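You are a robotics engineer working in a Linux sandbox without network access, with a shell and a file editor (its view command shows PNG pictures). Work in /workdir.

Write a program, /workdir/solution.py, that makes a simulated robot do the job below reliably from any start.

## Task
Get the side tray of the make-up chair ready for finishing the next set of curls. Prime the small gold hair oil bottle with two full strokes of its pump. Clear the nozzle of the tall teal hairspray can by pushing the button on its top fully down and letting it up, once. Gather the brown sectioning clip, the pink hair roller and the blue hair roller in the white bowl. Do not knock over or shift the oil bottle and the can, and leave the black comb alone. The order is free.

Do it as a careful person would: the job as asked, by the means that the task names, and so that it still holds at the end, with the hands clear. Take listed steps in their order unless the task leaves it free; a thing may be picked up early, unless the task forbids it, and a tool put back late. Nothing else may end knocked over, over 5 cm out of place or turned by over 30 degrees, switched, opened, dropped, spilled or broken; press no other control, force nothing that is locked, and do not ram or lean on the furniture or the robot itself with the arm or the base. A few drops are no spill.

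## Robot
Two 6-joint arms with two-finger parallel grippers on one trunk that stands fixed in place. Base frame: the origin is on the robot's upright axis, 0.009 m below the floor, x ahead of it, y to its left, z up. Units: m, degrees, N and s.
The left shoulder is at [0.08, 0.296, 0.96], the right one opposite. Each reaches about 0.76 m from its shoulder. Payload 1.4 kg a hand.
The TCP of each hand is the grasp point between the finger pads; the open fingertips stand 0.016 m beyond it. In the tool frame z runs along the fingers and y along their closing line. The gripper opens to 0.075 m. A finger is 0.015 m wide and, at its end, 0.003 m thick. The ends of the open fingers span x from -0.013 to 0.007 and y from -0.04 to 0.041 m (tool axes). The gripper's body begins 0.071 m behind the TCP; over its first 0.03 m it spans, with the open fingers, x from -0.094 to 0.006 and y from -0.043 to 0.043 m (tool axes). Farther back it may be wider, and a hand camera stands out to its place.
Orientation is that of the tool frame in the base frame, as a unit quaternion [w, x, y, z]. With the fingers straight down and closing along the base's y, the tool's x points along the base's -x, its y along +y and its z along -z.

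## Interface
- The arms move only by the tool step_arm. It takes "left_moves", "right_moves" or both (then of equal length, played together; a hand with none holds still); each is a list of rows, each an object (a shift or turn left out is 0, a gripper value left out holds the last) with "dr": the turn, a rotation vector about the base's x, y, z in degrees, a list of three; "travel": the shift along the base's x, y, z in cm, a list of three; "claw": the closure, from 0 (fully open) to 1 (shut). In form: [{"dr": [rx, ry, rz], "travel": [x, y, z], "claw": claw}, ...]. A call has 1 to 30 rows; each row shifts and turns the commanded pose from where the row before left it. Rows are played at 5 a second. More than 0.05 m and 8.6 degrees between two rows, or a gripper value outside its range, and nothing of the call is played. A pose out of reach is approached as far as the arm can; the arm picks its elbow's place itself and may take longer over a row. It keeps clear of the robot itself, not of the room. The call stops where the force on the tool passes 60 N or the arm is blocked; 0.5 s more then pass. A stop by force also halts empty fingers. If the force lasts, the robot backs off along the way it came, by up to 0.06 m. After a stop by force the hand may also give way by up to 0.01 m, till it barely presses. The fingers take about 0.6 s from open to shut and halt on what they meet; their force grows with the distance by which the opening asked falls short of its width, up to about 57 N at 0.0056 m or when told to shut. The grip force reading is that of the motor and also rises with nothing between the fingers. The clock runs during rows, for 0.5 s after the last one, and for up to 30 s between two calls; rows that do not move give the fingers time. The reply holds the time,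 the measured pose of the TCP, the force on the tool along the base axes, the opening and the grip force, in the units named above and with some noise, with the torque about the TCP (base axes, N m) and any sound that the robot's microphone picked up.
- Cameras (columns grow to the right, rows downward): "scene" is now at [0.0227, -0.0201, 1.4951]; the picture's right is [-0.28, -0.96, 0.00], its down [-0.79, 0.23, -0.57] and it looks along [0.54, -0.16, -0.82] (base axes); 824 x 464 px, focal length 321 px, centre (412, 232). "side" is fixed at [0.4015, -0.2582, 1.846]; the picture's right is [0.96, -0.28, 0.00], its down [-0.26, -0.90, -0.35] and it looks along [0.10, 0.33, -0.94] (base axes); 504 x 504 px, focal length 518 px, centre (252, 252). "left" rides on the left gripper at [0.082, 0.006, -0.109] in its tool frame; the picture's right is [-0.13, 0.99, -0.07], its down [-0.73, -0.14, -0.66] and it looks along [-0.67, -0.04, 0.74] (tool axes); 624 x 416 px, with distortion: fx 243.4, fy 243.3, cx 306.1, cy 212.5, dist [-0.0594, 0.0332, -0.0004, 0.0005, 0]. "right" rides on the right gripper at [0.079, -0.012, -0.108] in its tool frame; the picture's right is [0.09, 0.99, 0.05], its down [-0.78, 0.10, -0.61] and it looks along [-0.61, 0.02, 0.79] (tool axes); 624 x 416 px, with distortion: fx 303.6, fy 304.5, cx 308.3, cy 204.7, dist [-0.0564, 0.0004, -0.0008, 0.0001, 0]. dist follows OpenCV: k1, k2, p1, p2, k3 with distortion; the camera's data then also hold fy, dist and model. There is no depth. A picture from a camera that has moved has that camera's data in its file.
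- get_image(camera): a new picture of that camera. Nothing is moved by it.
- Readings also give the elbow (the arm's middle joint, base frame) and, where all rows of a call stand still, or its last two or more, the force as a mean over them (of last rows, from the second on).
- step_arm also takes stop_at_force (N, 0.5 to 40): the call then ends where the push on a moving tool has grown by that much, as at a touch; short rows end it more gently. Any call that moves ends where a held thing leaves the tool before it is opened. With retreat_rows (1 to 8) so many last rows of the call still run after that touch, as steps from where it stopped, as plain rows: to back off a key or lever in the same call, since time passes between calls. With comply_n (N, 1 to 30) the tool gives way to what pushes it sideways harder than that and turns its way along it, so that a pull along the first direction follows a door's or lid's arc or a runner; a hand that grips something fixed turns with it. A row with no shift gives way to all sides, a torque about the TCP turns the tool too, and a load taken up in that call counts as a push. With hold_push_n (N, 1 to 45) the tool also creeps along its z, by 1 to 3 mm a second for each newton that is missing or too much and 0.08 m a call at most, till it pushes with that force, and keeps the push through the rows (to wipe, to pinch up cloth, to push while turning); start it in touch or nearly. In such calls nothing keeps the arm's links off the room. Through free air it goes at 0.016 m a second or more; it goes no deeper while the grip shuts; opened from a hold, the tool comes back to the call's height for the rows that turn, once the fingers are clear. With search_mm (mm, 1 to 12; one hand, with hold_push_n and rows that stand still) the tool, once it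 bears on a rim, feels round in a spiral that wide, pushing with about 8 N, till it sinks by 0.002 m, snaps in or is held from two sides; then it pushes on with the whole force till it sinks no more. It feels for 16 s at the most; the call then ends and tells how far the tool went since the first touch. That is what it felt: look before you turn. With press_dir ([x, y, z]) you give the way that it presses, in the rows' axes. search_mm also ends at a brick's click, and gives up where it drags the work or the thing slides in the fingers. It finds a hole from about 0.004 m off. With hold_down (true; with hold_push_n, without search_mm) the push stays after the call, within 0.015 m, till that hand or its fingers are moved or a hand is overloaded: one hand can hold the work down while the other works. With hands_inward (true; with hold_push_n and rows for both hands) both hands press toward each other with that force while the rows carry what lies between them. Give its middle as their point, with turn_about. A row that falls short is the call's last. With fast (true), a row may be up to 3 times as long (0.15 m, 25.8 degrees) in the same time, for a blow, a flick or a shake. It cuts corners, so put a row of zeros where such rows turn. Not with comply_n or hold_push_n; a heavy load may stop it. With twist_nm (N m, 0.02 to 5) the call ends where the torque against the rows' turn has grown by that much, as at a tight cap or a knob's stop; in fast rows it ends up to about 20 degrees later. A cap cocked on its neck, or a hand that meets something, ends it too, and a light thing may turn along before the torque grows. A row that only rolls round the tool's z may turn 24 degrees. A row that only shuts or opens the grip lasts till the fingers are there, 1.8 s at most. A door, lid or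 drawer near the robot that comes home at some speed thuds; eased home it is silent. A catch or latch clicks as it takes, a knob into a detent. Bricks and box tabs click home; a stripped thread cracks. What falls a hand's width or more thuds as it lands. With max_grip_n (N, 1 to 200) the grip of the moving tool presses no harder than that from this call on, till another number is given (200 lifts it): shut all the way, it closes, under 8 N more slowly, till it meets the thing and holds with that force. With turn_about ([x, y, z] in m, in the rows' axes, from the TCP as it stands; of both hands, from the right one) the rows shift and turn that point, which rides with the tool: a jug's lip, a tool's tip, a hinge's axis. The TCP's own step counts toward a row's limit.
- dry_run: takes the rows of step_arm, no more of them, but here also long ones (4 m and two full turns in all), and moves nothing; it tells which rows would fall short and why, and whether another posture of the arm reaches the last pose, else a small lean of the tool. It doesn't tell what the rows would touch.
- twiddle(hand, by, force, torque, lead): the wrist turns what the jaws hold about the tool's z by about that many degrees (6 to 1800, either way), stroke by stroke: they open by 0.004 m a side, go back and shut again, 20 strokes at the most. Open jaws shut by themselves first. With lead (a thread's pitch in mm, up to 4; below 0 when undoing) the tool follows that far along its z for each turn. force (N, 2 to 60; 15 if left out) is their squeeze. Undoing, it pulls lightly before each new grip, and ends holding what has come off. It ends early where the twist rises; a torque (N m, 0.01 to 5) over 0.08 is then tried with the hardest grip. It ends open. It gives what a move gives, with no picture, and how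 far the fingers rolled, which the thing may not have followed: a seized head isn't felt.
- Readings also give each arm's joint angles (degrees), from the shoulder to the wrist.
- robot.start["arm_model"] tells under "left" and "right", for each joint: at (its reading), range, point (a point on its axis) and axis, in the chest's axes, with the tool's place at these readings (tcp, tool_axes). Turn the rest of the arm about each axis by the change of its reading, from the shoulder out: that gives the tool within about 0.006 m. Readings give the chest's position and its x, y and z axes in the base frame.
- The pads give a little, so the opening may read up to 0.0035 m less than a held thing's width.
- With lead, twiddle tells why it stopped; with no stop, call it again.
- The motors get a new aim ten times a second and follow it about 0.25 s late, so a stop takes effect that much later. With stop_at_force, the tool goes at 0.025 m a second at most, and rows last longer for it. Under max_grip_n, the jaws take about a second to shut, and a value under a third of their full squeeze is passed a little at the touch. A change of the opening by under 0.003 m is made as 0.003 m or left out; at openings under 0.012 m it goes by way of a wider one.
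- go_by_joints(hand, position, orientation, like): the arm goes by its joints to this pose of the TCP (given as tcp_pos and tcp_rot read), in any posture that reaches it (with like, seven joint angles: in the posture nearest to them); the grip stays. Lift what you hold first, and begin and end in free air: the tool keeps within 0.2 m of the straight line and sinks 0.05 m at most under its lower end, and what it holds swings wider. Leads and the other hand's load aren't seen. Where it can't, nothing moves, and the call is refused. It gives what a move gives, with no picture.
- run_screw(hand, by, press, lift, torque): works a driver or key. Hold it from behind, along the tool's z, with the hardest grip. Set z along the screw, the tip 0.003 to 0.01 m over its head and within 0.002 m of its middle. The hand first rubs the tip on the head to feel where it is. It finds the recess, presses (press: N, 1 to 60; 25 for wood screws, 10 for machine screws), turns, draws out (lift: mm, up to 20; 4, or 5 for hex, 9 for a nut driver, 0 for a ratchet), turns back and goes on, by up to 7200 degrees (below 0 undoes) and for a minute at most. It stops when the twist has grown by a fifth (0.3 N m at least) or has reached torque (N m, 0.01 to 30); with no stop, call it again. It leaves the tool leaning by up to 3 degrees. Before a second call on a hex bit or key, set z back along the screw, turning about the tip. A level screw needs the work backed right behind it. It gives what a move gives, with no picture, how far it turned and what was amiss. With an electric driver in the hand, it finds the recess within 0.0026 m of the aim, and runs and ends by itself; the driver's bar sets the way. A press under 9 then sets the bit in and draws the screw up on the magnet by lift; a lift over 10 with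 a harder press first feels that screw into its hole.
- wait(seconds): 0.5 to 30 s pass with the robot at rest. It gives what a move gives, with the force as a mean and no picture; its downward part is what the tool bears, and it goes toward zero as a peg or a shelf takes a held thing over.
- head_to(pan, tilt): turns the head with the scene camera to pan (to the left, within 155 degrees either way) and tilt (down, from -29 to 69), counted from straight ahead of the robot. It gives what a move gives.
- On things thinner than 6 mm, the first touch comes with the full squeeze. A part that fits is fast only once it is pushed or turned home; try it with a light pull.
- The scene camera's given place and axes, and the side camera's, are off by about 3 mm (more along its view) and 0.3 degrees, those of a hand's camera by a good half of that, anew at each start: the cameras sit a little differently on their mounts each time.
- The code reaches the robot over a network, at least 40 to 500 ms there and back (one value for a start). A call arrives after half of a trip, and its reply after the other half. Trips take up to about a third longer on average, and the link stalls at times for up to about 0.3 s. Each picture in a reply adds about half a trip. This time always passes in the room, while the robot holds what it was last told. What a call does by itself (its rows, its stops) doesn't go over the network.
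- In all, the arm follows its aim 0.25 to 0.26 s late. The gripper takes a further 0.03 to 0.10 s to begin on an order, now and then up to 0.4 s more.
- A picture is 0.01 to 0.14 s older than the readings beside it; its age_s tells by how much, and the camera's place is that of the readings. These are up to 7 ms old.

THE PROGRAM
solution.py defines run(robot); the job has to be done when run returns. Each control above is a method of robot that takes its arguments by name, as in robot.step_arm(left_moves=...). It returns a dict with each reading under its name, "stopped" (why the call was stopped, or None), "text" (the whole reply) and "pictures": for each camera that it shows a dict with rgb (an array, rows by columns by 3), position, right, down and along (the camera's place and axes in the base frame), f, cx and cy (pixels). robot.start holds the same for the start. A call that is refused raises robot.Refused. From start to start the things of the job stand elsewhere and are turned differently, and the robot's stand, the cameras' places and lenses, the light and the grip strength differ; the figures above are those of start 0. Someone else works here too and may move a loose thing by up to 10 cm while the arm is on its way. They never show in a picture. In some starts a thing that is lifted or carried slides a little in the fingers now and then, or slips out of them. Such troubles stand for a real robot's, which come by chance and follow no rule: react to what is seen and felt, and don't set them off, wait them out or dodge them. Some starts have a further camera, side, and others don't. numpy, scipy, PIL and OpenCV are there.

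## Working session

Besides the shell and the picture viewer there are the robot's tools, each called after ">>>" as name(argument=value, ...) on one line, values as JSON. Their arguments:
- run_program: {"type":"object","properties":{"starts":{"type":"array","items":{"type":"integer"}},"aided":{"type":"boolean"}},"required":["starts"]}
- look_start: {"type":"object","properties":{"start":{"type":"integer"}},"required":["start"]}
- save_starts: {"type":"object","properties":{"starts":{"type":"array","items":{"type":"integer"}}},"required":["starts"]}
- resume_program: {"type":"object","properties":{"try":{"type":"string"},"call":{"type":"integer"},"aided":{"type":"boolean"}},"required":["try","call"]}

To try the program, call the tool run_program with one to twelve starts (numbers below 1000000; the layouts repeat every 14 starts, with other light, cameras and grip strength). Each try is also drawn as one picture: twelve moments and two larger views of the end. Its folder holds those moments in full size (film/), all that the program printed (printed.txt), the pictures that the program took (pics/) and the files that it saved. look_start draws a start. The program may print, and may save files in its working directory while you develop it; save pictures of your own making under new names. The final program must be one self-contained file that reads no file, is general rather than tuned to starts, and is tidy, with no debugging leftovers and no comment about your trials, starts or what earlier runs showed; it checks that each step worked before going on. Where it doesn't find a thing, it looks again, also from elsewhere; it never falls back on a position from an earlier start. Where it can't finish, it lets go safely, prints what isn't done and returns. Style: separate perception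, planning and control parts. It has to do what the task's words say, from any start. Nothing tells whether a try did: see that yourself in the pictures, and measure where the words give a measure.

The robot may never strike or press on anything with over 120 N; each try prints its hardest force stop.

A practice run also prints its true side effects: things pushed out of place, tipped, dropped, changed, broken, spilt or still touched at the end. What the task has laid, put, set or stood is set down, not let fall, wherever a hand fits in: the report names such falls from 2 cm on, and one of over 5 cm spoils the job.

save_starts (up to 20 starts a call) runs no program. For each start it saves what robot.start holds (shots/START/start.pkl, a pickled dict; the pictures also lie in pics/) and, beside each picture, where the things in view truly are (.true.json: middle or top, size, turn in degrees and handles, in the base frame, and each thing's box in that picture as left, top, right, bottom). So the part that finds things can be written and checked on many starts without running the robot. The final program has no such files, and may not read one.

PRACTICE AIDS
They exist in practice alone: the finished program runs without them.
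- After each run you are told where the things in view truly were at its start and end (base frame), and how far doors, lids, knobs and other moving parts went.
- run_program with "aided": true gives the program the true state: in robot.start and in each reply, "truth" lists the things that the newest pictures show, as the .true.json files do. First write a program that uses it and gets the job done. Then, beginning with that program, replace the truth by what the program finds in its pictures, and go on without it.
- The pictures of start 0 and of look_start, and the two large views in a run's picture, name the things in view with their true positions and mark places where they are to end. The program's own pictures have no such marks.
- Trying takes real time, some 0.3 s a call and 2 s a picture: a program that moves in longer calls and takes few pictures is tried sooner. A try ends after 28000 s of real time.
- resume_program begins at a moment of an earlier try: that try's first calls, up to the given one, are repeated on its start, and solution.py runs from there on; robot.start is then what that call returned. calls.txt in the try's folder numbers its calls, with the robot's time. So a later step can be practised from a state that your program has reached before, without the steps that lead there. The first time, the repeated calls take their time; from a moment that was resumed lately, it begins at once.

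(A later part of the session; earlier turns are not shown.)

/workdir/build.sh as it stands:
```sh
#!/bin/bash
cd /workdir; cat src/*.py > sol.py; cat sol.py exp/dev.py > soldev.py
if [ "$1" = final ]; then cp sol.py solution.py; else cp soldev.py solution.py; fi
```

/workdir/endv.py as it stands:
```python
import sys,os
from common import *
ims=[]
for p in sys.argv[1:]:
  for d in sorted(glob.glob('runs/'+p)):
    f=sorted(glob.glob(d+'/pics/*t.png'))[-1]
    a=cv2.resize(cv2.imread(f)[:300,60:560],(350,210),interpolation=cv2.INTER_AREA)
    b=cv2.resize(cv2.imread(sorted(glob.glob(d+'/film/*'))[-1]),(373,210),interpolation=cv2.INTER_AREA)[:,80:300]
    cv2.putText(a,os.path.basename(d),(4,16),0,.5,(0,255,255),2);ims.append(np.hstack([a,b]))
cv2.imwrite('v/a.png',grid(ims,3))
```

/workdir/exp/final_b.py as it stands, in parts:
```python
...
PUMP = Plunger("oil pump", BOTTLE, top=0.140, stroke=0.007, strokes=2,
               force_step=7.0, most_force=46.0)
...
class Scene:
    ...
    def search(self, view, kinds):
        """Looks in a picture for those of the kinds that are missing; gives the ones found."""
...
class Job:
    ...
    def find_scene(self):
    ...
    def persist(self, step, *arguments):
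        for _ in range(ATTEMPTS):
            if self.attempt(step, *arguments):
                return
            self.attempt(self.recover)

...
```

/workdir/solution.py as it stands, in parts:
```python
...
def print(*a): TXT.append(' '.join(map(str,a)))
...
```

>>> run_program(starts=[243,244,245,246,247,248,249], aided=false)

```text
start 243: the program ran to its end; ended at 290 s after 140 calls; force stops 0; side effects: none; picture: runs/057_start243/film.png
truly, at the start (base frame, m): oil pump middle [0.539, -0.058, 0.895], slid to -0.0 (shut 0.0, open 0.007); teal hairspray button middle [0.561, 0.002, 1.002], slid to -0.0 (shut 0.0, open 0.003); sectioning clip middle [0.372, 0.185, 0.771], turned -30.0 degrees; tint bowl middle [0.439, 0.065, 0.795], turned 95.0 degrees; small hair roller middle [0.337, 0.114, 0.778], turned 95.0 degrees; medium hair roller middle [0.283, 0.174, 0.782], turned 95.0 degrees; brown clip jaw middle [0.368, 0.175, 0.771], turned to -0.0 degrees (shut 0.0, open 32.0); tail comb middle [0.496, 0.175, 0.767], turned 135.0 degrees; hair oil bottle middle [0.537, -0.06, 0.824], turned 125.0 degrees; firm hold hairspray can middle [0.561, 0.002, 0.878], turned 67.0 degrees
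truly, at the end (base frame, m): oil pump middle [0.536, -0.059, 0.895], slid to -0.0 (shut 0.0, open 0.007); teal hairspray button middle [0.561, 0.002, 1.002], slid to -0.0 (shut 0.0, open 0.003); sectioning clip middle [0.447, 0.06, 0.794], turned -96.0 degrees; tint bowl middle [0.44, 0.063, 0.795], turned 97.0 degrees; small hair roller middle [0.461, 0.058, 0.782], turned 77.0 degrees; medium hair roller middle [0.418, 0.066, 0.787], turned 83.0 degrees; brown clip jaw middle [0.436, 0.06, 0.792], turned to -0.0 degrees (shut 0.0, open 32.0); tail comb middle [0.496, 0.175, 0.767], turned 135.0 degrees
truly, parts that move: oil pump slides from 0 (shut) to 7 (open) mm: -0 at the start, -0 to 6.3 on the way, -0 at the end; teal hairspray button slides from 0 (shut) to 3 (open) mm: -0 at the start, -0 to 3 on the way, -0 at the end; brown clip jaw turns from 0 (shut) to 32 (open) degrees: -0 at the start, -0 to -0 on the way, -0 at the end
The tray is ready.

start 244: the program ran to its end; ended at 248 s after 126 calls; force stops 0; side effects: none; picture: runs/057_start244/film.png
truly, at the start (base frame, m): oil pump middle [0.542, -0.338, 0.901], slid to -0.0 (shut 0.0, open 0.007); teal hairspray button middle [0.571, -0.281, 1.008], slid to -0.0 (shut 0.0, open 0.003); sectioning clip middle [0.419, -0.057, 0.778], turned -102.0 degrees; tint bowl middle [0.458, -0.204, 0.801], turned 88.0 degrees; small hair roller middle [0.362, -0.143, 0.785], turned 88.0 degrees; medium hair roller middle [0.315, -0.077, 0.788], turned 88.0 degrees; brown clip jaw middle [0.407, -0.056, 0.778], turned to -0.0 degrees (shut 0.0, open 32.0); hair oil bottle middle [0.54, -0.339, 0.83], turned 118.0 degrees
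truly, at the end (base frame, m): oil pump middle [0.541, -0.338, 0.901], slid to -0.0 (shut 0.0, open 0.007); teal hairspray button middle [0.571, -0.281, 1.008], slid to -0.0 (shut 0.0, open 0.003); sectioning clip middle [0.468, -0.202, 0.806], turned -104.0 degrees; tint bowl middle [0.456, -0.201, 0.801], turned 93.0 degrees; small hair roller middle [0.478, -0.208, 0.789], turned 76.0 degrees; medium hair roller middle [0.435, -0.197, 0.792], turned 79.0 degrees; brown clip jaw middle [0.458, -0.201, 0.799], turned to -0.0 degrees (shut 0.0, open 32.0); hair oil bottle middle [0.539, -0.339, 0.83], turned 118.0 degrees; firm hold hairspray can middle [0.571, -0.281, 0.885], turned 60.0 degrees
truly, parts that move: oil pump slides from 0 (shut) to 7 (open) mm: -0 at the start, -0 to 7 on the way, -0 at the end; teal hairspray button slides from 0 (shut) to 3 (open) mm: -0 at the start, -0 to 3 on the way, -0 at the end; brown clip jaw turns from 0 (shut) to 32 (open) degrees: -0 at the start, -0 to -0 on the way, -0 at the end
The tray is ready.

start 245: the program ran to its end; ended at 277 s after 127 calls; force stops 0; side effects: none; picture: runs/057_start245/film.png
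truly, at the start (base frame, m): oil pump middle [0.515, -0.094, 0.897], slid to -0.0 (shut 0.0, open 0.007); teal hairspray button middle [0.539, -0.035, 1.004], slid to -0.0 (shut 0.0, open 0.003); sectioning clip middle [0.364, 0.156, 0.773], turned -93.0 degrees; tint bowl middle [0.419, 0.032, 0.797], turned 94.0 degrees; small hair roller middle [0.317, 0.083, 0.78], turned 94.0 degrees; medium hair roller middle [0.265, 0.145, 0.784], turned 94.0 degrees; brown clip jaw middle [0.353, 0.156, 0.773], turned to -0.0 degrees (shut 0.0, open 32.0); hair oil bottle middle [0.513, -0.095, 0.826], turned 124.0 degrees; tail comb middle [0.478, 0.14, 0.769], turned 134.0 degrees; firm hold hairspray can middle [0.539, -0.035, 0.88], turned 66.0 degrees; make-up chair middle [0.671, 0.255, 0.615], turned 48.0 degrees
truly, at the end (base frame, m): oil pump middle [0.511, -0.094, 0.897], slid to -0.0 (shut 0.0, open 0.007); teal hairspray button middle [0.539, -0.035, 1.004], slid to -0.0 (shut 0.0, open 0.003); sectioning clip middle [0.424, 0.033, 0.795], turned -108.0 degrees; tint bowl middle [0.421, 0.033, 0.797], turned 94.0 degrees; small hair roller middle [0.402, 0.041, 0.785], turned 75.0 degrees; medium hair roller middle [0.442, 0.027, 0.788], turned 76.0 degrees; brown clip jaw middle [0.415, 0.035, 0.802], turned to -0.0 degrees (shut 0.0, open 32.0); tail comb middle [0.478, 0.14, 0.769], turned 134.0 degrees; firm hold hairspray can middle [0.539, -0.035, 0.88], turned 66.0 degrees
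truly, parts that move: oil pump slides from 0 (shut) to 7 (open) mm: -0 at the start, -0 to 7 on the way, -0 at the end; teal hairspray button slides from 0 (shut) to 3 (open) mm: -0 at the start, -0 to 3 on the way, -0 at the end; brown clip jaw turns from 0 (shut) to 32 (open) degrees: -0 at the start, -0 to -0 on the way, -0 at the end
gather: the pink hair roller has moved
The tray is ready.

start 246: the program ran to its end; ended at 314 s after 141 calls; force stops 0; side effects: none; picture: runs/057_start246/film.png
truly, at the start (base frame, m): oil pump middle [0.577, -0.354, 0.904], slid to -0.0 (shut 0.0, open 0.007); teal hairspray button middle [0.611, -0.299, 1.01], slid to -0.0 (shut 0.0, open 0.003); sectioning clip middle [0.478, -0.097, 0.78], turned -26.0 degrees; tint bowl middle [0.504, -0.213, 0.804], turned 84.0 degrees; small hair roller middle [0.413, -0.145, 0.787], turned 84.0 degrees; medium hair roller middle [0.372, -0.076, 0.791], turned 84.0 degrees; brown clip jaw middle [0.474, -0.107, 0.78], turned to -0.0 degrees (shut 0.0, open 32.0); hair oil bottle middle [0.575, -0.355, 0.832], turned 114.0 degrees
truly, at the end (base frame, m): oil pump middle [0.577, -0.354, 0.904], slid to -0.0 (shut 0.0, open 0.007); teal hairspray button middle [0.611, -0.299, 1.01], slid to -0.0 (shut 0.0, open 0.003); sectioning clip middle [0.496, -0.212, 0.804], turned 73.0 degrees; tint bowl middle [0.504, -0.214, 0.804], turned 85.0 degrees; small hair roller middle [0.483, -0.211, 0.791], turned 78.0 degrees; medium hair roller middle [0.525, -0.223, 0.795], turned 69.0 degrees; brown clip jaw middle [0.507, -0.215, 0.802], turned to -0.0 degrees (shut 0.0, open 32.0); hair oil bottle middle [0.575, -0.355, 0.832], turned 114.0 degrees
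truly, parts that move: oil pump slides from 0 (shut) to 7 (open) mm: -0 at the start, -0 to 7 on the way, -0 at the end; teal hairspray button slides from 0 (shut) to 3 (open) mm: -0 at the start, -0 to 3 on the way, -0 at the end; brown clip jaw turns from 0 (shut) to 32 (open) degrees: -0 at the start, -0 to -0 on the way, -0 at the end
The tray is ready.

start 247: the program ran to its end; ended at 279 s after 132 calls; force stops 0; side effects: none; picture: runs/057_start247/film.png
truly, at the start (base frame, m): oil pump middle [0.476, -0.178, 0.901], slid to -0.0 (shut 0.0, open 0.007); teal hairspray button middle [0.536, -0.154, 1.007], slid to -0.0 (shut 0.0, open 0.003); sectioning clip middle [0.583, 0.122, 0.777], turned -126.0 degrees; tint bowl middle [0.502, -0.021, 0.801], turned 47.0 degrees; small hair roller middle [0.47, 0.088, 0.784], turned 47.0 degrees; medium hair roller middle [0.478, 0.168, 0.788], turned 47.0 degrees; hair oil bottle middle [0.474, -0.177, 0.829], turned 77.0 degrees; firm hold hairspray can middle [0.536, -0.154, 0.884], turned 19.0 degrees; brown clip jaw middle [0.573, 0.128, 0.777], turned to -0.0 degrees (shut 0.0, open 32.0); tail comb middle [0.621, 0.009, 0.772], turned 87.0 degrees
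truly, at the end (base frame, m): oil pump middle [0.474, -0.178, 0.901], slid to -0.0 (shut 0.0, open 0.007); teal hairspray button middle [0.536, -0.154, 1.007], slid to -0.0 (shut 0.0, open 0.003); sectioning clip middle [0.504, -0.032, 0.805], turned -175.0 degrees; tint bowl middle [0.502, -0.021, 0.801], turned 47.0 degrees; small hair roller middle [0.501, -0.044, 0.788], turned 0.0 degrees; medium hair roller middle [0.502, 0.0, 0.792], turned -1.0 degrees; hair oil bottle middle [0.472, -0.177, 0.829], turned 77.0 degrees; firm hold hairspray can middle [0.536, -0.154, 0.884], turned 19.0 degrees
truly, parts that move: oil pump slides from 0 (shut) to 7 (open) mm: -0 at the start, -0 to 7 on the way, -0 at the end; teal hairspray button slides from 0 (shut) to 3 (open) mm: -0 at the start, -0 to 3 on the way, -0 at the end; brown clip jaw turns from 0 (shut) to 32 (open) degrees: -0 at the start, -0 to -0 on the way, -0 at the end
The tray is ready.

start 248: the program ran to its end; ended at 257 s after 123 calls; force stops 0; side effects: none; picture: runs/057_start248/film.png
truly, at the start (base frame, m): oil pump middle [0.596, -0.218, 0.906], slid to -0.0 (shut 0.0, open 0.007); teal hairspray button middle [0.617, -0.157, 1.013], slid to -0.0 (shut 0.0, open 0.003); sectioning clip middle [0.437, 0.048, 0.783], turned -45.0 degrees; tint bowl middle [0.494, -0.098, 0.806], turned 97.0 degrees; small hair roller middle [0.389, -0.051, 0.79], turned 97.0 degrees; medium hair roller middle [0.334, 0.007, 0.793], turned 97.0 degrees; hair oil bottle middle [0.594, -0.22, 0.835], turned 127.0 degrees; firm hold hairspray can middle [0.617, -0.157, 0.89], turned 69.0 degrees; tail comb middle [0.547, 0.014, 0.778], turned 137.0 degrees; brown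 clip jaw middle [0.43, 0.04, 0.783], turned to -0.0 degrees (shut 0.0, open 32.0)
truly, at the end (base frame, m): oil pump middle [0.592, -0.217, 0.906], slid to -0.0 (shut 0.0, open 0.007); teal hairspray button middle [0.617, -0.157, 1.013], slid to -0.0 (shut 0.0, open 0.003); sectioning clip middle [0.497, -0.1, 0.807], turned -118.0 degrees; tint bowl middle [0.489, -0.095, 0.806], turned 96.0 degrees; small hair roller middle [0.509, -0.105, 0.794], turned 63.0 degrees; medium hair roller middle [0.472, -0.084, 0.798], turned 58.0 degrees
truly, parts that move: oil pump slides from 0 (shut) to 7 (open) mm: -0 at the start, -0 to 7 on the way, -0 at the end; teal hairspray button slides from 0 (shut) to 3 (open) mm: -0 at the start, -0 to 3 on the way, -0 at the end; brown clip jaw turns from 0 (shut) to 32 (open) degrees: -0 at the start, -0 to -0 on the way, -0 at the end
The tray is ready.

start 249: the program ran to its end; ended at 290 s after 136 calls; force stops 0; side effects: none; picture: runs/057_start249/film.png
truly, at the start (base frame, m): oil pump middle [0.632, -0.168, 0.898], slid to -0.0 (shut 0.0, open 0.007); teal hairspray button middle [0.658, -0.109, 1.005], slid to -0.0 (shut 0.0, open 0.003); sectioning clip middle [0.479, 0.106, 0.775], turned -95.0 degrees; tint bowl middle [0.54, -0.039, 0.798], turned 92.0 degrees; small hair roller middle [0.44, 0.016, 0.782], turned 92.0 degrees; medium hair roller middle [0.389, 0.079, 0.785], turned 92.0 degrees; brown clip jaw middle [0.467, 0.106, 0.775], turned to -0.0 degrees (shut 0.0, open 32.0); hair oil bottle middle [0.63, -0.169, 0.827], turned 122.0 degrees; firm hold hairspray can middle [0.658, -0.109, 0.882], turned 64.0 degrees; tail comb middle [0.603, 0.067, 0.77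], turned 132.0 degrees
truly, at the end (base frame, m): oil pump middle [0.631, -0.167, 0.898], slid to -0.0 (shut 0.0, open 0.007); teal hairspray button middle [0.658, -0.109, 1.005], slid to -0.0 (shut 0.0, open 0.003); sectioning clip middle [0.547, -0.037, 0.792], turned -116.0 degrees; tint bowl middle [0.54, -0.039, 0.798], turned 92.0 degrees; small hair roller middle [0.562, -0.042, 0.786], turned 81.0 degrees; medium hair roller middle [0.521, -0.029, 0.79], turned 61.0 degrees
truly, parts that move: oil pump slides from 0 (shut) to 7 (open) mm: -0 at the start, -0 to 7 on the way, -0 at the end; teal hairspray button slides from 0 (shut) to 3 (open) mm: -0 at the start, -0 to 3 on the way, -0 at the end; brown clip jaw turns from 0 (shut) to 32 (open) degrees: -0 at the start, -0 to -0 on the way, -0 at the end
The tray is ready.
```

>>> run_program(starts=[250,251,252,253,254,255,256], aided=false)

```text
start 250: the program ran to its end; ended at 264 s after 135 calls; force stops 0; side effects: none; picture: runs/058_start250/film.png
truly, at the start (base frame, m): oil pump middle [0.601, 0.079, 0.905], slid to -0.0 (shut 0.0, open 0.007); teal hairspray button middle [0.623, 0.139, 1.012], slid to -0.0 (shut 0.0, open 0.003); sectioning clip middle [0.439, 0.356, 0.782], turned -65.0 degrees; tint bowl middle [0.5, 0.201, 0.806], turned 96.0 degrees; small hair roller middle [0.397, 0.249, 0.789], turned 96.0 degrees; medium hair roller middle [0.342, 0.309, 0.793], turned 96.0 degrees; brown clip jaw middle [0.429, 0.35, 0.782], turned to -0.0 degrees (shut 0.0, open 32.0); tail comb middle [0.556, 0.311, 0.777], turned 136.0 degrees; firm hold hairspray can middle [0.623, 0.139, 0.889], turned 68.0 degrees; hair oil bottle middle [0.599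, 0.078, 0.834], turned 126.0 degrees
truly, at the end (base frame, m): oil pump middle [0.6, 0.08, 0.905], slid to -0.0 (shut 0.0, open 0.007); teal hairspray button middle [0.623, 0.139, 1.012], slid to -0.0 (shut 0.0, open 0.003); sectioning clip middle [0.497, 0.202, 0.805], turned 74.0 degrees; tint bowl middle [0.508, 0.201, 0.806], turned 94.0 degrees; small hair roller middle [0.486, 0.207, 0.793], turned 78.0 degrees; medium hair roller middle [0.528, 0.194, 0.797], turned 70.0 degrees; brown clip jaw middle [0.508, 0.2, 0.807], turned to -0.0 degrees (shut 0.0, open 32.0)
truly, parts that move: oil pump slides from 0 (shut) to 7 (open) mm: -0 at the start, -0 to 7 on the way, -0 at the end; teal hairspray button slides from 0 (shut) to 3 (open) mm: -0 at the start, -0 to 3 on the way, -0 at the end; brown clip jaw turns from 0 (shut) to 32 (open) degrees: -0 at the start, -0 to -0 on the way, -0 at the end
gather: the blue hair roller is not where it was
The tray is ready.

start 251: the program ran to its end; ended at 263 s after 129 calls; force stops 0; side effects: none; picture: runs/058_start251/film.png
truly, at the start (base frame, m): oil pump middle [0.48, -0.19, 0.905], slid to -0.0 (shut 0.0, open 0.007); teal hairspray button middle [0.514, -0.136, 1.012], slid to -0.0 (shut 0.0, open 0.003); sectioning clip middle [0.393, 0.086, 0.782], turned -72.0 degrees; tint bowl middle [0.408, -0.049, 0.806], turned 84.0 degrees; small hair roller middle [0.317, 0.02, 0.789], turned 84.0 degrees; medium hair roller middle [0.276, 0.089, 0.793], turned 84.0 degrees; hair oil bottle middle [0.478, -0.191, 0.834], turned 114.0 degrees; firm hold hairspray can middle [0.514, -0.136, 0.889], turned 56.0 degrees; brown clip jaw middle [0.383, 0.081, 0.782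], turned to -0.0 degrees (shut 0.0, open 32.0); tail comb middle [0.486, 0.047, 0.777], turned 124.0 degrees
truly, at the end (base frame, m): oil pump middle [0.476, -0.189, 0.905], slid to -0.0 (shut 0.0, open 0.007); teal hairspray button middle [0.514, -0.136, 1.012], slid to -0.0 (shut 0.0, open 0.003); sectioning clip middle [0.419, -0.054, 0.809], turned -108.0 degrees; tint bowl middle [0.408, -0.052, 0.806], turned 84.0 degrees; small hair roller middle [0.431, -0.057, 0.793], turned 75.0 degrees; medium hair roller middle [0.39, -0.041, 0.797], turned 62.0 degrees; hair oil bottle middle [0.474, -0.19, 0.834], turned 114.0 degrees; firm hold hairspray can middle [0.514, -0.136, 0.889], turned 56.0 degrees
truly, parts that move: oil pump slides from 0 (shut) to 7 (open) mm: -0 at the start, -0 to 7 on the way, -0 at the end; teal hairspray button slides from 0 (shut) to 3 (open) mm: -0 at the start, -0 to 3 on the way, -0 at the end; brown clip jaw turns from 0 (shut) to 32 (open) degrees: -0 at the start, -0 to -0 on the way, -0 at the end
The tray is ready.

start 252: the program ran to its end; ended at 304 s after 124 calls; force stops 0; side effects: none; picture: runs/058_start252/film.png
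truly, at the start (base frame, m): oil pump middle [0.682, -0.103, 0.908], slid to -0.0 (shut 0.0, open 0.007); teal hairspray button middle [0.703, -0.042, 1.014], slid to -0.0 (shut 0.0, open 0.003); sectioning clip middle [0.514, 0.134, 0.784], turned 90.0 degrees; tint bowl middle [0.579, 0.017, 0.808], turned 97.0 degrees; small hair roller middle [0.475, 0.063, 0.791], turned 97.0 degrees; medium hair roller middle [0.419, 0.121, 0.795], turned 97.0 degrees; brown clip jaw middle [0.525, 0.135, 0.784], turned to -0.0 degrees (shut 0.0, open 32.0); tail comb middle [0.632, 0.129, 0.779], turned 137.0 degrees; hair oil bottle middle [0.68, -0.105, 0.836], turned 127.0 degrees; firm hold hairspray can middle [0.703, -0.042, 0.891], turned 69.0 degrees
truly, at the end (base frame, m): oil pump middle [0.68, -0.103, 0.908], slid to -0.0 (shut 0.0, open 0.007); teal hairspray button middle [0.703, -0.042, 1.014], slid to -0.0 (shut 0.0, open 0.003); sectioning clip middle [0.577, 0.026, 0.805], turned 53.0 degrees; tint bowl middle [0.58, 0.018, 0.808], turned 97.0 degrees; small hair roller middle [0.564, 0.034, 0.795], turned 43.0 degrees; medium hair roller middle [0.598, 0.004, 0.8], turned 51.0 degrees
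truly, parts that move: oil pump slides from 0 (shut) to 7 (open) mm: -0 at the start, -0 to 7 on the way, -0 at the end; teal hairspray button slides from 0 (shut) to 3 (open) mm: -0 at the start, -0 to 3 on the way, -0 at the end; brown clip jaw turns from 0 (shut) to 32 (open) degrees: -0 at the start, -0 to -0 on the way, -0 at the end
The tray is ready.

start 253: the program ran to its end; ended at 279 s after 139 calls; force stops 0; side effects: none; picture: runs/058_start253/film.png
truly, at the start (base frame, m): oil pump middle [0.659, -0.279, 0.907], slid to -0.0 (shut 0.0, open 0.007); teal hairspray button middle [0.68, -0.218, 1.014], slid to -0.0 (shut 0.0, open 0.003); sectioning clip middle [0.491, -0.01, 0.783], turned 142.0 degrees; tint bowl middle [0.556, -0.159, 0.807], turned 97.0 degrees; small hair roller middle [0.452, -0.113, 0.79], turned 97.0 degrees; medium hair roller middle [0.396, -0.054, 0.794], turned 97.0 degrees; hair oil bottle middle [0.657, -0.281, 0.836], turned 127.0 degrees; firm hold hairspray can middle [0.68, -0.218, 0.89], turned 69.0 degrees; brown clip jaw middle [0.497, 0.0, 0.783], turned to -0.0 degrees (shut 0.0, open 32.0); tail comb middle [0.61, -0.047, 0.779], turned 137.0 degrees
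truly, at the end (base frame, m): oil pump middle [0.659, -0.279, 0.907], slid to -0.0 (shut 0.0, open 0.007); teal hairspray button middle [0.68, -0.218, 1.014], slid to -0.0 (shut 0.0, open 0.003); sectioning clip middle [0.555, -0.156, 0.812], turned -91.0 degrees; tint bowl middle [0.555, -0.159, 0.807], turned 96.0 degrees; small hair roller middle [0.532, -0.155, 0.795], turned 81.0 degrees; medium hair roller middle [0.576, -0.159, 0.798], turned 90.0 degrees
truly, parts that move: oil pump slides from 0 (shut) to 7 (open) mm: -0 at the start, -0 to 4.3 on the way, -0 at the end; teal hairspray button slides from 0 (shut) to 3 (open) mm: -0 at the start, -0 to 3 on the way, -0 at the end; brown clip jaw turns from 0 (shut) to 32 (open) degrees: -0 at the start, -0 to -0 on the way, -0 at the end
The tray is ready.

start 254: the program ran to its end; ended at 336 s after 148 calls; force stops 0; side effects: none; picture: runs/058_start254/film.png
truly, at the start (base frame, m): oil pump middle [0.707, -0.054, 0.899], slid to -0.0 (shut 0.0, open 0.007); teal hairspray button middle [0.73, 0.006, 1.006], slid to -0.0 (shut 0.0, open 0.003); sectioning clip middle [0.568, 0.211, 0.776], turned 137.0 degrees; tint bowl middle [0.608, 0.069, 0.8], turned 96.0 degrees; small hair roller middle [0.504, 0.117, 0.783], turned 96.0 degrees; medium hair roller middle [0.45, 0.177, 0.787], turned 96.0 degrees; brown clip jaw middle [0.575, 0.22, 0.776], turned to -0.0 degrees (shut 0.0, open 32.0); tail comb middle [0.664, 0.179, 0.771], turned 136.0 degrees; hair oil bottle middle [0.706, -0.056, 0.828], turned 126.0 degrees; firm hold hairspray can middle [0.73, 0.006, 0.883], turned 68.0 degrees
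truly, at the end (base frame, m): oil pump middle [0.706, -0.054, 0.899], slid to -0.0 (shut 0.0, open 0.007); teal hairspray button middle [0.73, 0.006, 1.006], slid to -0.0 (shut 0.0, open 0.003); sectioning clip middle [0.604, 0.063, 0.804], turned 122.0 degrees; tint bowl middle [0.611, 0.067, 0.8], turned 94.0 degrees; small hair roller middle [0.592, 0.057, 0.787], turned 117.0 degrees; medium hair roller middle [0.629, 0.077, 0.791], turned 120.0 degrees
truly, parts that move: oil pump slides from 0 (shut) to 7 (open) mm: -0 at the start, -0 to 3.8 on the way, -0 at the end; teal hairspray button slides from 0 (shut) to 3 (open) mm: -0 at the start, -0 to 3 on the way, -0 at the end; brown clip jaw turns from 0 (shut) to 32 (open) degrees: -0 at the start, -0 to -0 on the way, -0 at the end
The tray is ready.

start 255: the program ran to its end; ended at 348 s after 159 calls; force stops 0; side effects: none; picture: runs/058_start255/film.png
truly, at the start (base frame, m): oil pump middle [0.562, -0.165, 0.889], slid to -0.0 (shut 0.0, open 0.007); teal hairspray button middle [0.621, -0.138, 0.996], slid to -0.0 (shut 0.0, open 0.003); sectioning clip middle [0.638, 0.147, 0.766], turned 69.0 degrees; tint bowl middle [0.578, -0.007, 0.789], turned 51.0 degrees; small hair roller middle [0.539, 0.1, 0.773], turned 51.0 degrees; medium hair roller middle [0.542, 0.18, 0.776], turned 51.0 degrees; hair oil bottle middle [0.56, -0.164, 0.818], turned 81.0 degrees; firm hold hairspray can middle [0.621, -0.138, 0.872], turned 23.0 degrees; brown clip jaw middle [0.649, 0.144, 0.766], turned to -0.0 degrees (shut 0.0, open 32.0); tail comb middle [0.695, 0.031, 0.761], turned 91.0 degrees
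truly, at the end (base frame, m): oil pump middle [0.562, -0.165, 0.889], slid to -0.0 (shut 0.0, open 0.007); teal hairspray button middle [0.621, -0.138, 0.996], slid to -0.0 (shut 0.0, open 0.003); sectioning clip middle [0.587, -0.002, 0.799], turned 161.0 degrees; tint bowl middle [0.579, -0.011, 0.789], turned 52.0 degrees; small hair roller middle [0.57, 0.008, 0.777], turned 26.0 degrees; medium hair roller middle [0.579, -0.028, 0.78], turned 14.0 degrees
truly, parts that move: oil pump slides from 0 (shut) to 7 (open) mm: -0 at the start, -0 to 5.9 on the way, -0 at the end; teal hairspray button slides from 0 (shut) to 3 (open) mm: -0 at the start, -0 to 3 on the way, -0 at the end; brown clip jaw turns from 0 (shut) to 32 (open) degrees: -0 at the start, -0 to -0 on the way, -0 at the end
gather: the brown sectioning clip has moved
The tray is ready.

start 256: the program ran to its end; ended at 290 s after 135 calls; force stops 0; side effects: none; picture: runs/058_start256/film.png
truly, at the start (base frame, m): oil pump middle [0.538, -0.392, 0.901], slid to -0.0 (shut 0.0, open 0.007); teal hairspray button middle [0.569, -0.336, 1.007], slid to -0.0 (shut 0.0, open 0.003); sectioning clip middle [0.407, -0.113, 0.777], turned 139.0 degrees; tint bowl middle [0.458, -0.256, 0.801], turned 87.0 degrees; small hair roller middle [0.363, -0.192, 0.784], turned 87.0 degrees; medium hair roller middle [0.319, -0.125, 0.788], turned 87.0 degrees; hair oil bottle middle [0.536, -0.393, 0.83], turned 117.0 degrees; brown clip jaw middle [0.413, -0.103, 0.777], turned to -0.0 degrees (shut 0.0, open 32.0)
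truly, at the end (base frame, m): oil pump middle [0.533, -0.389, 0.901], slid to -0.0 (shut 0.0, open 0.007); teal hairspray button middle [0.569, -0.336, 1.007], slid to -0.0 (shut 0.0, open 0.003); sectioning clip middle [0.459, -0.259, 0.797], turned 77.0 degrees; tint bowl middle [0.459, -0.257, 0.801], turned 88.0 degrees; small hair roller middle [0.481, -0.262, 0.788], turned 75.0 degrees; medium hair roller middle [0.438, -0.253, 0.792], turned 77.0 degrees; brown clip jaw middle [0.466, -0.259, 0.807], turned to -0.0 degrees (shut 0.0, open 32.0); hair oil bottle middle [0.531, -0.39, 0.83], turned 117.0 degrees; firm hold hairspray can middle [0.569, -0.336, 0.884], turned 59.0 degrees
truly, parts that move: oil pump slides from 0 (shut) to 7 (open) mm: -0 at the start, -0 to 7 on the way, -0 at the end; teal hairspray button slides from 0 (shut) to 3 (open) mm: -0 at the start, -0 to 3 on the way, -0 at the end; brown clip jaw turns from 0 (shut) to 32 (open) degrees: -0 at the start, -0 to -0 on the way, -0 at the end
The tray is ready.
```

```bash
cd /workdir && md5sum solution.py exp/final_b.py && python endv.py '057_*' '058_*' && ./build.sh && cat >> solution.py <<'EOF'

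def _do(self):
    self.find_scene()
    self.persist(self.work,PUMP)
    print('strokes',[bool(s) for s in self.strokes[PUMP]])
Job.do=_do
Job.undone=lambda s:['(pump only)']
EOF
```

```text
e69ccf2e4e67518dcb03d0fcd787cd5b  solution.py
e69ccf2e4e67518dcb03d0fcd787cd5b  exp/final_b.py
```

View /workdir/v/a.png

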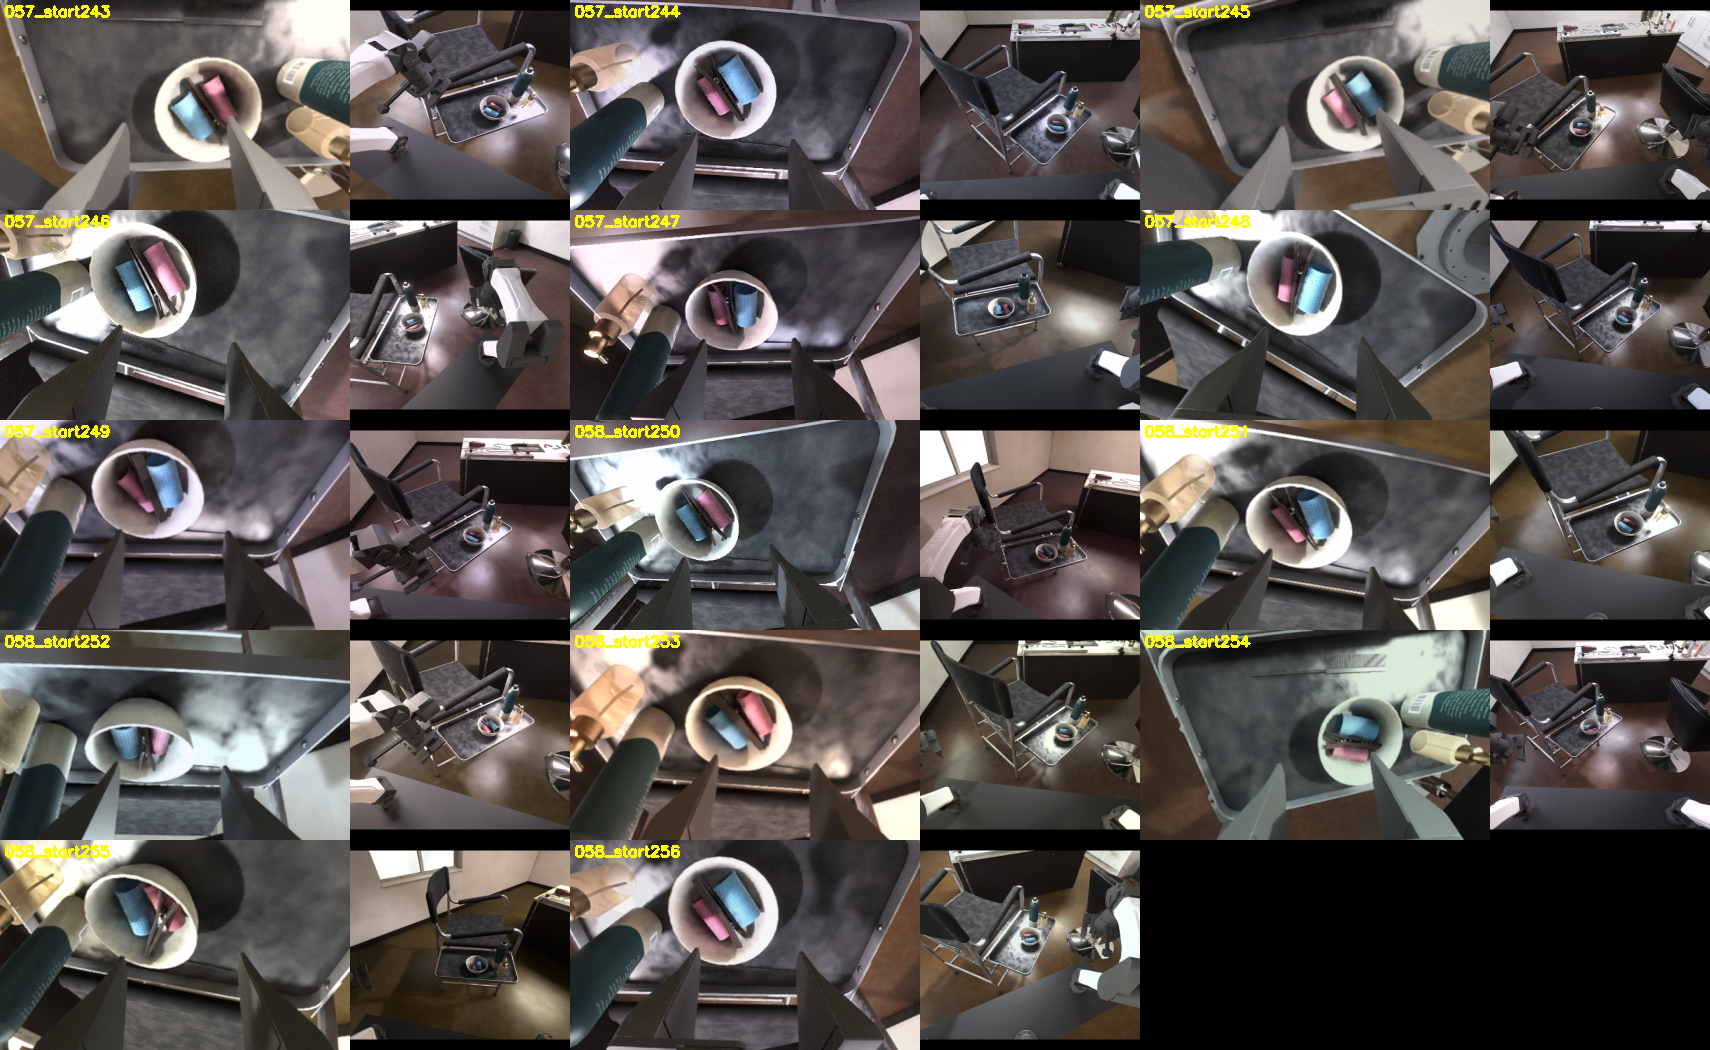

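>>> run_program(starts=[243,253,254,255], aided=true)

```text
start 243: the program ran to its end; ended at 90 s after 50 calls; force stops 0; side effects: none; picture: runs/059_start243/film.png
truly, at the start (base frame, m): oil pump middle [0.539, -0.058, 0.895], slid to -0.0 (shut 0.0, open 0.007); teal hairspray button middle [0.561, 0.002, 1.002], slid to -0.0 (shut 0.0, open 0.003); sectioning clip middle [0.372, 0.185, 0.771], turned -30.0 degrees; tint bowl middle [0.439, 0.065, 0.795], turned 95.0 degrees; small hair roller middle [0.337, 0.114, 0.778], turned 95.0 degrees; medium hair roller middle [0.283, 0.174, 0.782], turned 95.0 degrees; brown clip jaw middle [0.368, 0.175, 0.771], turned to -0.0 degrees (shut 0.0, open 32.0); tail comb middle [0.496, 0.175, 0.767], turned 135.0 degrees; hair oil bottle middle [0.537, -0.06, 0.824], turned 125.0 degrees; firm hold hairspray can middle [0.561, 0.002, 0.878], turned 67.0 degrees
truly, at the end (base frame, m): oil pump middle [0.537, -0.059, 0.895], slid to -0.0 (shut 0.0, open 0.007); teal hairspray button middle [0.561, 0.002, 1.002], slid to -0.0 (shut 0.0, open 0.003); sectioning clip middle [0.372, 0.185, 0.771], turned -30.0 degrees; tint bowl middle [0.439, 0.065, 0.795], turned 95.0 degrees; small hair roller middle [0.337, 0.114, 0.778], turned 95.0 degrees; medium hair roller middle [0.283, 0.174, 0.782], turned 95.0 degrees; firm hold hairspray can middle [0.561, 0.002, 0.878], turned 67.0 degrees; hair oil bottle middle [0.535, -0.06, 0.824], turned 125.0 degrees; brown clip jaw middle [0.368, 0.175, 0.771], turned to -0.0 degrees (shut 0.0, open 32.0); tail comb middle [0.496, 0.175, 0.767], turned 135.0 degrees
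truly, parts that move: oil pump slides from 0 (shut) to 7 (open) mm: -0 at the start, -0 to 6.3 on the way, -0 at the end; teal hairspray button slides from 0 (shut) to 3 (open) mm: -0 at the start, -0 to -0 on the way, -0 at the end; brown clip jaw turns from 0 (shut) to 32 (open) degrees: -0 at the start, -0 to -0 on the way, -0 at the end
strokes [True, True]
Not done: (pump only)

start 253: the program ran to its end; ended at 92 s after 49 calls; force stops 0; side effects: none; picture: runs/059_start253/film.png
truly, at the start (base frame, m): oil pump middle [0.659, -0.279, 0.907], slid to -0.0 (shut 0.0, open 0.007); teal hairspray button middle [0.68, -0.218, 1.014], slid to -0.0 (shut 0.0, open 0.003); sectioning clip middle [0.491, -0.01, 0.783], turned 142.0 degrees; tint bowl middle [0.556, -0.159, 0.807], turned 97.0 degrees; small hair roller middle [0.452, -0.113, 0.79], turned 97.0 degrees; medium hair roller middle [0.396, -0.054, 0.794], turned 97.0 degrees; hair oil bottle middle [0.657, -0.281, 0.836], turned 127.0 degrees; firm hold hairspray can middle [0.68, -0.218, 0.89], turned 69.0 degrees; brown clip jaw middle [0.497, 0.0, 0.783], turned to -0.0 degrees (shut 0.0, open 32.0); tail comb middle [0.61, -0.047, 0.779], turned 137.0 degrees
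truly, at the end (base frame, m): oil pump middle [0.659, -0.279, 0.907], slid to -0.0 (shut 0.0, open 0.007); teal hairspray button middle [0.68, -0.218, 1.014], slid to -0.0 (shut 0.0, open 0.003); sectioning clip middle [0.491, -0.01, 0.783], turned 142.0 degrees; tint bowl middle [0.556, -0.159, 0.807], turned 97.0 degrees; small hair roller middle [0.452, -0.113, 0.79], turned 97.0 degrees; medium hair roller middle [0.396, -0.054, 0.794], turned 97.0 degrees; firm hold hairspray can middle [0.68, -0.218, 0.89], turned 69.0 degrees; hair oil bottle middle [0.657, -0.28, 0.836], turned 127.0 degrees; tail comb middle [0.61, -0.047, 0.779], turned 137.0 degrees; brown clip jaw middle [0.497, 0.0, 0.783], turned to -0.0 degrees (shut 0.0, open 32.0)
truly, parts that move: oil pump slides from 0 (shut) to 7 (open) mm: -0 at the start, -0 to 4.3 on the way, -0 at the end; teal hairspray button slides from 0 (shut) to 3 (open) mm: -0 at the start, -0 to -0 on the way, -0 at the end; brown clip jaw turns from 0 (shut) to 32 (open) degrees: -0 at the start, -0 to -0 on the way, -0 at the end
strokes [True, True]
Not done: (pump only)

start 254: the program ran to its end; ended at 106 s after 51 calls; force stops 0; side effects: none; picture: runs/059_start254/film.png
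truly, at the start (base frame, m): oil pump middle [0.707, -0.054, 0.899], slid to -0.0 (shut 0.0, open 0.007); teal hairspray button middle [0.73, 0.006, 1.006], slid to -0.0 (shut 0.0, open 0.003); sectioning clip middle [0.568, 0.211, 0.776], turned 137.0 degrees; tint bowl middle [0.608, 0.069, 0.8], turned 96.0 degrees; small hair roller middle [0.504, 0.117, 0.783], turned 96.0 degrees; medium hair roller middle [0.45, 0.177, 0.787], turned 96.0 degrees; brown clip jaw middle [0.575, 0.22, 0.776], turned to -0.0 degrees (shut 0.0, open 32.0); tail comb middle [0.664, 0.179, 0.771], turned 136.0 degrees; hair oil bottle middle [0.706, -0.056, 0.828], turned 126.0 degrees; firm hold hairspray can middle [0.73, 0.006, 0.883], turned 68.0 degrees
truly, at the end (base frame, m): oil pump middle [0.706, -0.055, 0.899], slid to -0.0 (shut 0.0, open 0.007); teal hairspray button middle [0.73, 0.006, 1.006], slid to -0.0 (shut 0.0, open 0.003); sectioning clip middle [0.568, 0.211, 0.776], turned 137.0 degrees; tint bowl middle [0.608, 0.069, 0.8], turned 96.0 degrees; small hair roller middle [0.504, 0.117, 0.783], turned 96.0 degrees; medium hair roller middle [0.45, 0.177, 0.787], turned 96.0 degrees; firm hold hairspray can middle [0.73, 0.006, 0.883], turned 68.0 degrees; hair oil bottle middle [0.705, -0.056, 0.828], turned 125.0 degrees; tail comb middle [0.664, 0.179, 0.771], turned 136.0 degrees; brown clip jaw middle [0.575, 0.22, 0.776], turned to -0.0 degrees (shut 0.0, open 32.0)
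truly, parts that move: oil pump slides from 0 (shut) to 7 (open) mm: -0 at the start, -0 to 4.3 on the way, -0 at the end; teal hairspray button slides from 0 (shut) to 3 (open) mm: -0 at the start, -0 to -0 on the way, -0 at the end; brown clip jaw turns from 0 (shut) to 32 (open) degrees: -0 at the start, -0 to -0 on the way, -0 at the end
strokes [True, True]
Not done: (pump only)

start 255: the program ran to its end; ended at 97 s after 50 calls; force stops 0; side effects: none; picture: runs/059_start255/film.png
truly, at the start (base frame, m): oil pump middle [0.562, -0.165, 0.889], slid to -0.0 (shut 0.0, open 0.007); teal hairspray button middle [0.621, -0.138, 0.996], slid to -0.0 (shut 0.0, open 0.003); sectioning clip middle [0.638, 0.147, 0.766], turned 69.0 degrees; tint bowl middle [0.578, -0.007, 0.789], turned 51.0 degrees; small hair roller middle [0.539, 0.1, 0.773], turned 51.0 degrees; medium hair roller middle [0.542, 0.18, 0.776], turned 51.0 degrees; hair oil bottle middle [0.56, -0.164, 0.818], turned 81.0 degrees; firm hold hairspray can middle [0.621, -0.138, 0.872], turned 23.0 degrees; brown clip jaw middle [0.649, 0.144, 0.766], turned to -0.0 degrees (shut 0.0, open 32.0); tail comb middle [0.695, 0.031, 0.761], turned 91.0 degrees
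truly, at the end (base frame, m): oil pump middle [0.562, -0.165, 0.889], slid to -0.0 (shut 0.0, open 0.007); teal hairspray button middle [0.621, -0.138, 0.996], slid to -0.0 (shut 0.0, open 0.003); sectioning clip middle [0.638, 0.147, 0.766], turned 69.0 degrees; tint bowl middle [0.578, -0.007, 0.789], turned 51.0 degrees; small hair roller middle [0.539, 0.1, 0.773], turned 51.0 degrees; medium hair roller middle [0.542, 0.18, 0.776], turned 51.0 degrees; firm hold hairspray can middle [0.621, -0.138, 0.872], turned 23.0 degrees; hair oil bottle middle [0.56, -0.164, 0.818], turned 81.0 degrees; tail comb middle [0.695, 0.031, 0.761], turned 91.0 degrees; brown clip jaw middle [0.649, 0.144, 0.766], turned to -0.0 degrees (shut 0.0, open 32.0)
truly, parts that move: oil pump slides from 0 (shut) to 7 (open) mm: -0 at the start, -0 to 5.6 on the way, -0 at the end; teal hairspray button slides from 0 (shut) to 3 (open) mm: -0 at the start, -0 to -0 on the way, -0 at the end; brown clip jaw turns from 0 (shut) to 32 (open) degrees: -0 at the start, -0 to -0 on the way, -0 at the end
strokes [True, True]
Not done: (pump only)
```

```bash
cd /workdir && ./build.sh final && md5sum solution.py exp/final_b.py && python - <<'EOF'
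import re,glob,numpy as np
for d in sorted(glob.glob('runs/059_*')):
    pts=[]
    for l in open(d+'/dev.txt'):
        m=re.search(r'push ([\d.]+)(?:\*([\d.]+))?/(\d+),(\d+).*\[\((-?[\d.]+)',l)
        if not m: continue
        f,top,_,passing,t=m.groups();f=float(f);t=float(t)*1000
        if top:
            p=np.array([q for q in pts if q[1]>0]);k=np.polyfit(p[:,0],p[:,1],1)[0] if len(p)>1 else float('nan')
            print(d[-3:],'held',p.round(1).tolist(),f'rate {k:.2f} mm/N; stop at {p[-1,0]+(7-p[-1,1])/k:.1f} N; last push {float(top):.1f} N (passing {passing})')
        elif f==0: pts=[]
        else: pts.append((f,t))
EOF
```

```text
e69ccf2e4e67518dcb03d0fcd787cd5b  solution.py
e69ccf2e4e67518dcb03d0fcd787cd5b  exp/final_b.py
243 held [[19.6, 2.5], [26.1, 4.4], [32.6, 6.3]] rate 0.29 mm/N; stop at 35.0 N; last push 38.4 N (passing 48)
243 held [[13.1, 0.1], [19.6, 2.2], [26.1, 4.6], [32.7, 6.3]] rate 0.32 mm/N; stop at 34.9 N; last push 38.5 N (passing 48)
253 held [[13.6, 0.5], [20.3, 2.2], [27.1, 4.2]] rate 0.27 mm/N; stop at 37.3 N; last push 42.9 N (passing 58)
253 held [[13.6, 0.3], [20.4, 2.2], [27.2, 4.3]] rate 0.29 mm/N; stop at 36.4 N; last push 42.6 N (passing 60)
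254 held [[11.6, 1.7], [17.4, 4.3]] rate 0.45 mm/N; stop at 23.4 N; last push 31.8 N (passing 32)
254 held [[11.7, 1.5], [17.5, 4.0]] rate 0.43 mm/N; stop at 24.5 N; last push 32.8 N (passing 32)
255 held [[20.1, 1.8], [26.8, 3.8], [33.5, 5.6]] rate 0.28 mm/N; stop at 38.4 N; last push 39.5 N (passing 48)
255 held [[20.2, 2.0], [26.9, 3.9], [33.6, 5.6]] rate 0.27 mm/N; stop at 38.8 N; last push 39.4 N (passing 48)
```

>>> run_program(starts=[257,269], aided=false)

```text
start 257: the program ran to its end; ended at 321 s after 151 calls; force stops 0; side effects: none; picture: runs/060_start257/film.png
truly, at the start (base frame, m): oil pump middle [0.539, -0.058, 0.895], slid to -0.0 (shut 0.0, open 0.007); teal hairspray button middle [0.561, 0.002, 1.002], slid to -0.0 (shut 0.0, open 0.003); sectioning clip middle [0.372, 0.185, 0.771], turned -30.0 degrees; tint bowl middle [0.439, 0.065, 0.795], turned 95.0 degrees; small hair roller middle [0.337, 0.114, 0.778], turned 95.0 degrees; medium hair roller middle [0.283, 0.174, 0.782], turned 95.0 degrees; brown clip jaw middle [0.368, 0.175, 0.771], turned to -0.0 degrees (shut 0.0, open 32.0); tail comb middle [0.496, 0.175, 0.767], turned 135.0 degrees; hair oil bottle middle [0.537, -0.06, 0.824], turned 125.0 degrees; firm hold hairspray can middle [0.561, 0.002, 0.878], turned 67.0 degrees
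truly, at the end (base frame, m): oil pump middle [0.538, -0.058, 0.895], slid to -0.0 (shut 0.0, open 0.007); teal hairspray button middle [0.561, 0.002, 1.002], slid to -0.0 (shut 0.0, open 0.003); sectioning clip middle [0.438, 0.057, 0.793], turned -107.0 degrees; tint bowl middle [0.435, 0.059, 0.795], turned 98.0 degrees; small hair roller middle [0.414, 0.064, 0.782], turned 76.0 degrees; medium hair roller middle [0.455, 0.053, 0.786], turned 73.0 degrees; brown clip jaw middle [0.428, 0.059, 0.797], turned to -0.0 degrees (shut 0.0, open 32.0); tail comb middle [0.496, 0.175, 0.767], turned 135.0 degrees
truly, parts that move: oil pump slides from 0 (shut) to 7 (open) mm: -0 at the start, -0 to 5.8 on the way, -0 at the end; teal hairspray button slides from 0 (shut) to 3 (open) mm: -0 at the start, -0 to 3 on the way, -0 at the end; brown clip jaw turns from 0 (shut) to 32 (open) degrees: -0 at the start, -0 to -0 on the way, -0 at the end
gather: the brown sectioning clip is not where it was
The tray is ready.

start 269: the program ran to its end; ended at 306 s after 138 calls; force stops 0; side effects: none; picture: runs/060_start269/film.png
truly, at the start (base frame, m): oil pump middle [0.562, -0.165, 0.889], slid to -0.0 (shut 0.0, open 0.007); teal hairspray button middle [0.621, -0.138, 0.996], slid to -0.0 (shut 0.0, open 0.003); sectioning clip middle [0.638, 0.147, 0.766], turned 69.0 degrees; tint bowl middle [0.578, -0.007, 0.789], turned 51.0 degrees; small hair roller middle [0.539, 0.1, 0.773], turned 51.0 degrees; medium hair roller middle [0.542, 0.18, 0.776], turned 51.0 degrees; hair oil bottle middle [0.56, -0.164, 0.818], turned 81.0 degrees; firm hold hairspray can middle [0.621, -0.138, 0.872], turned 23.0 degrees; brown clip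 jaw middle [0.649, 0.144, 0.766], turned to -0.0 degrees (shut 0.0, open 32.0); tail comb middle [0.695, 0.031, 0.761], turned 91.0 degrees
truly, at the end (base frame, m): oil pump middle [0.562, -0.166, 0.889], slid to -0.0 (shut 0.0, open 0.007); teal hairspray button middle [0.621, -0.138, 0.996], slid to -0.0 (shut 0.0, open 0.003); sectioning clip middle [0.59, -0.007, 0.801], turned 135.0 degrees; tint bowl middle [0.581, -0.011, 0.789], turned 51.0 degrees; small hair roller middle [0.573, 0.01, 0.777], turned 18.0 degrees; medium hair roller middle [0.588, -0.027, 0.78], turned 11.0 degrees
truly, parts that move: oil pump slides from 0 (shut) to 7 (open) mm: -0 at the start, -0 to 7 on the way, -0 at the end; teal hairspray button slides from 0 (shut) to 3 (open) mm: -0 at the start, -0 to 3 on the way, -0 at the end; brown clip jaw turns from 0 (shut) to 32 (open) degrees: -0 at the start, -0 to -0 on the way, -0 at the end
The tray is ready.
```

```bash
cd /workdir && md5sum solution.py exp/final_b.py && python endv.py '060_*'
```

```text
e69ccf2e4e67518dcb03d0fcd787cd5b  solution.py
e69ccf2e4e67518dcb03d0fcd787cd5b  exp/final_b.py
```

View /workdir/v/a.png

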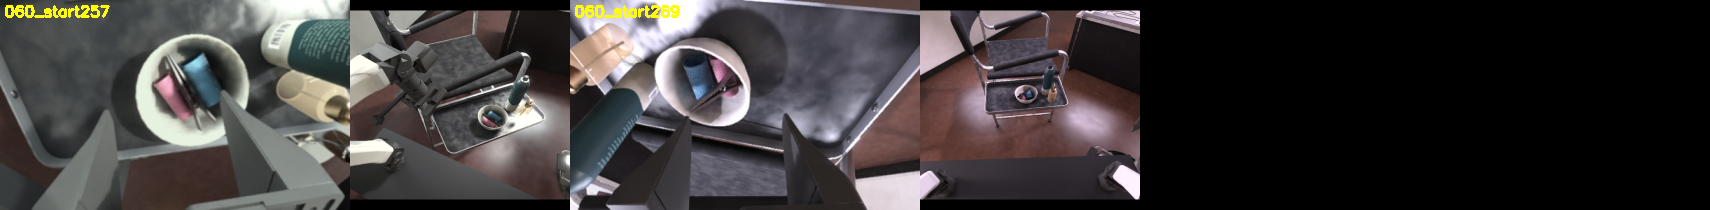

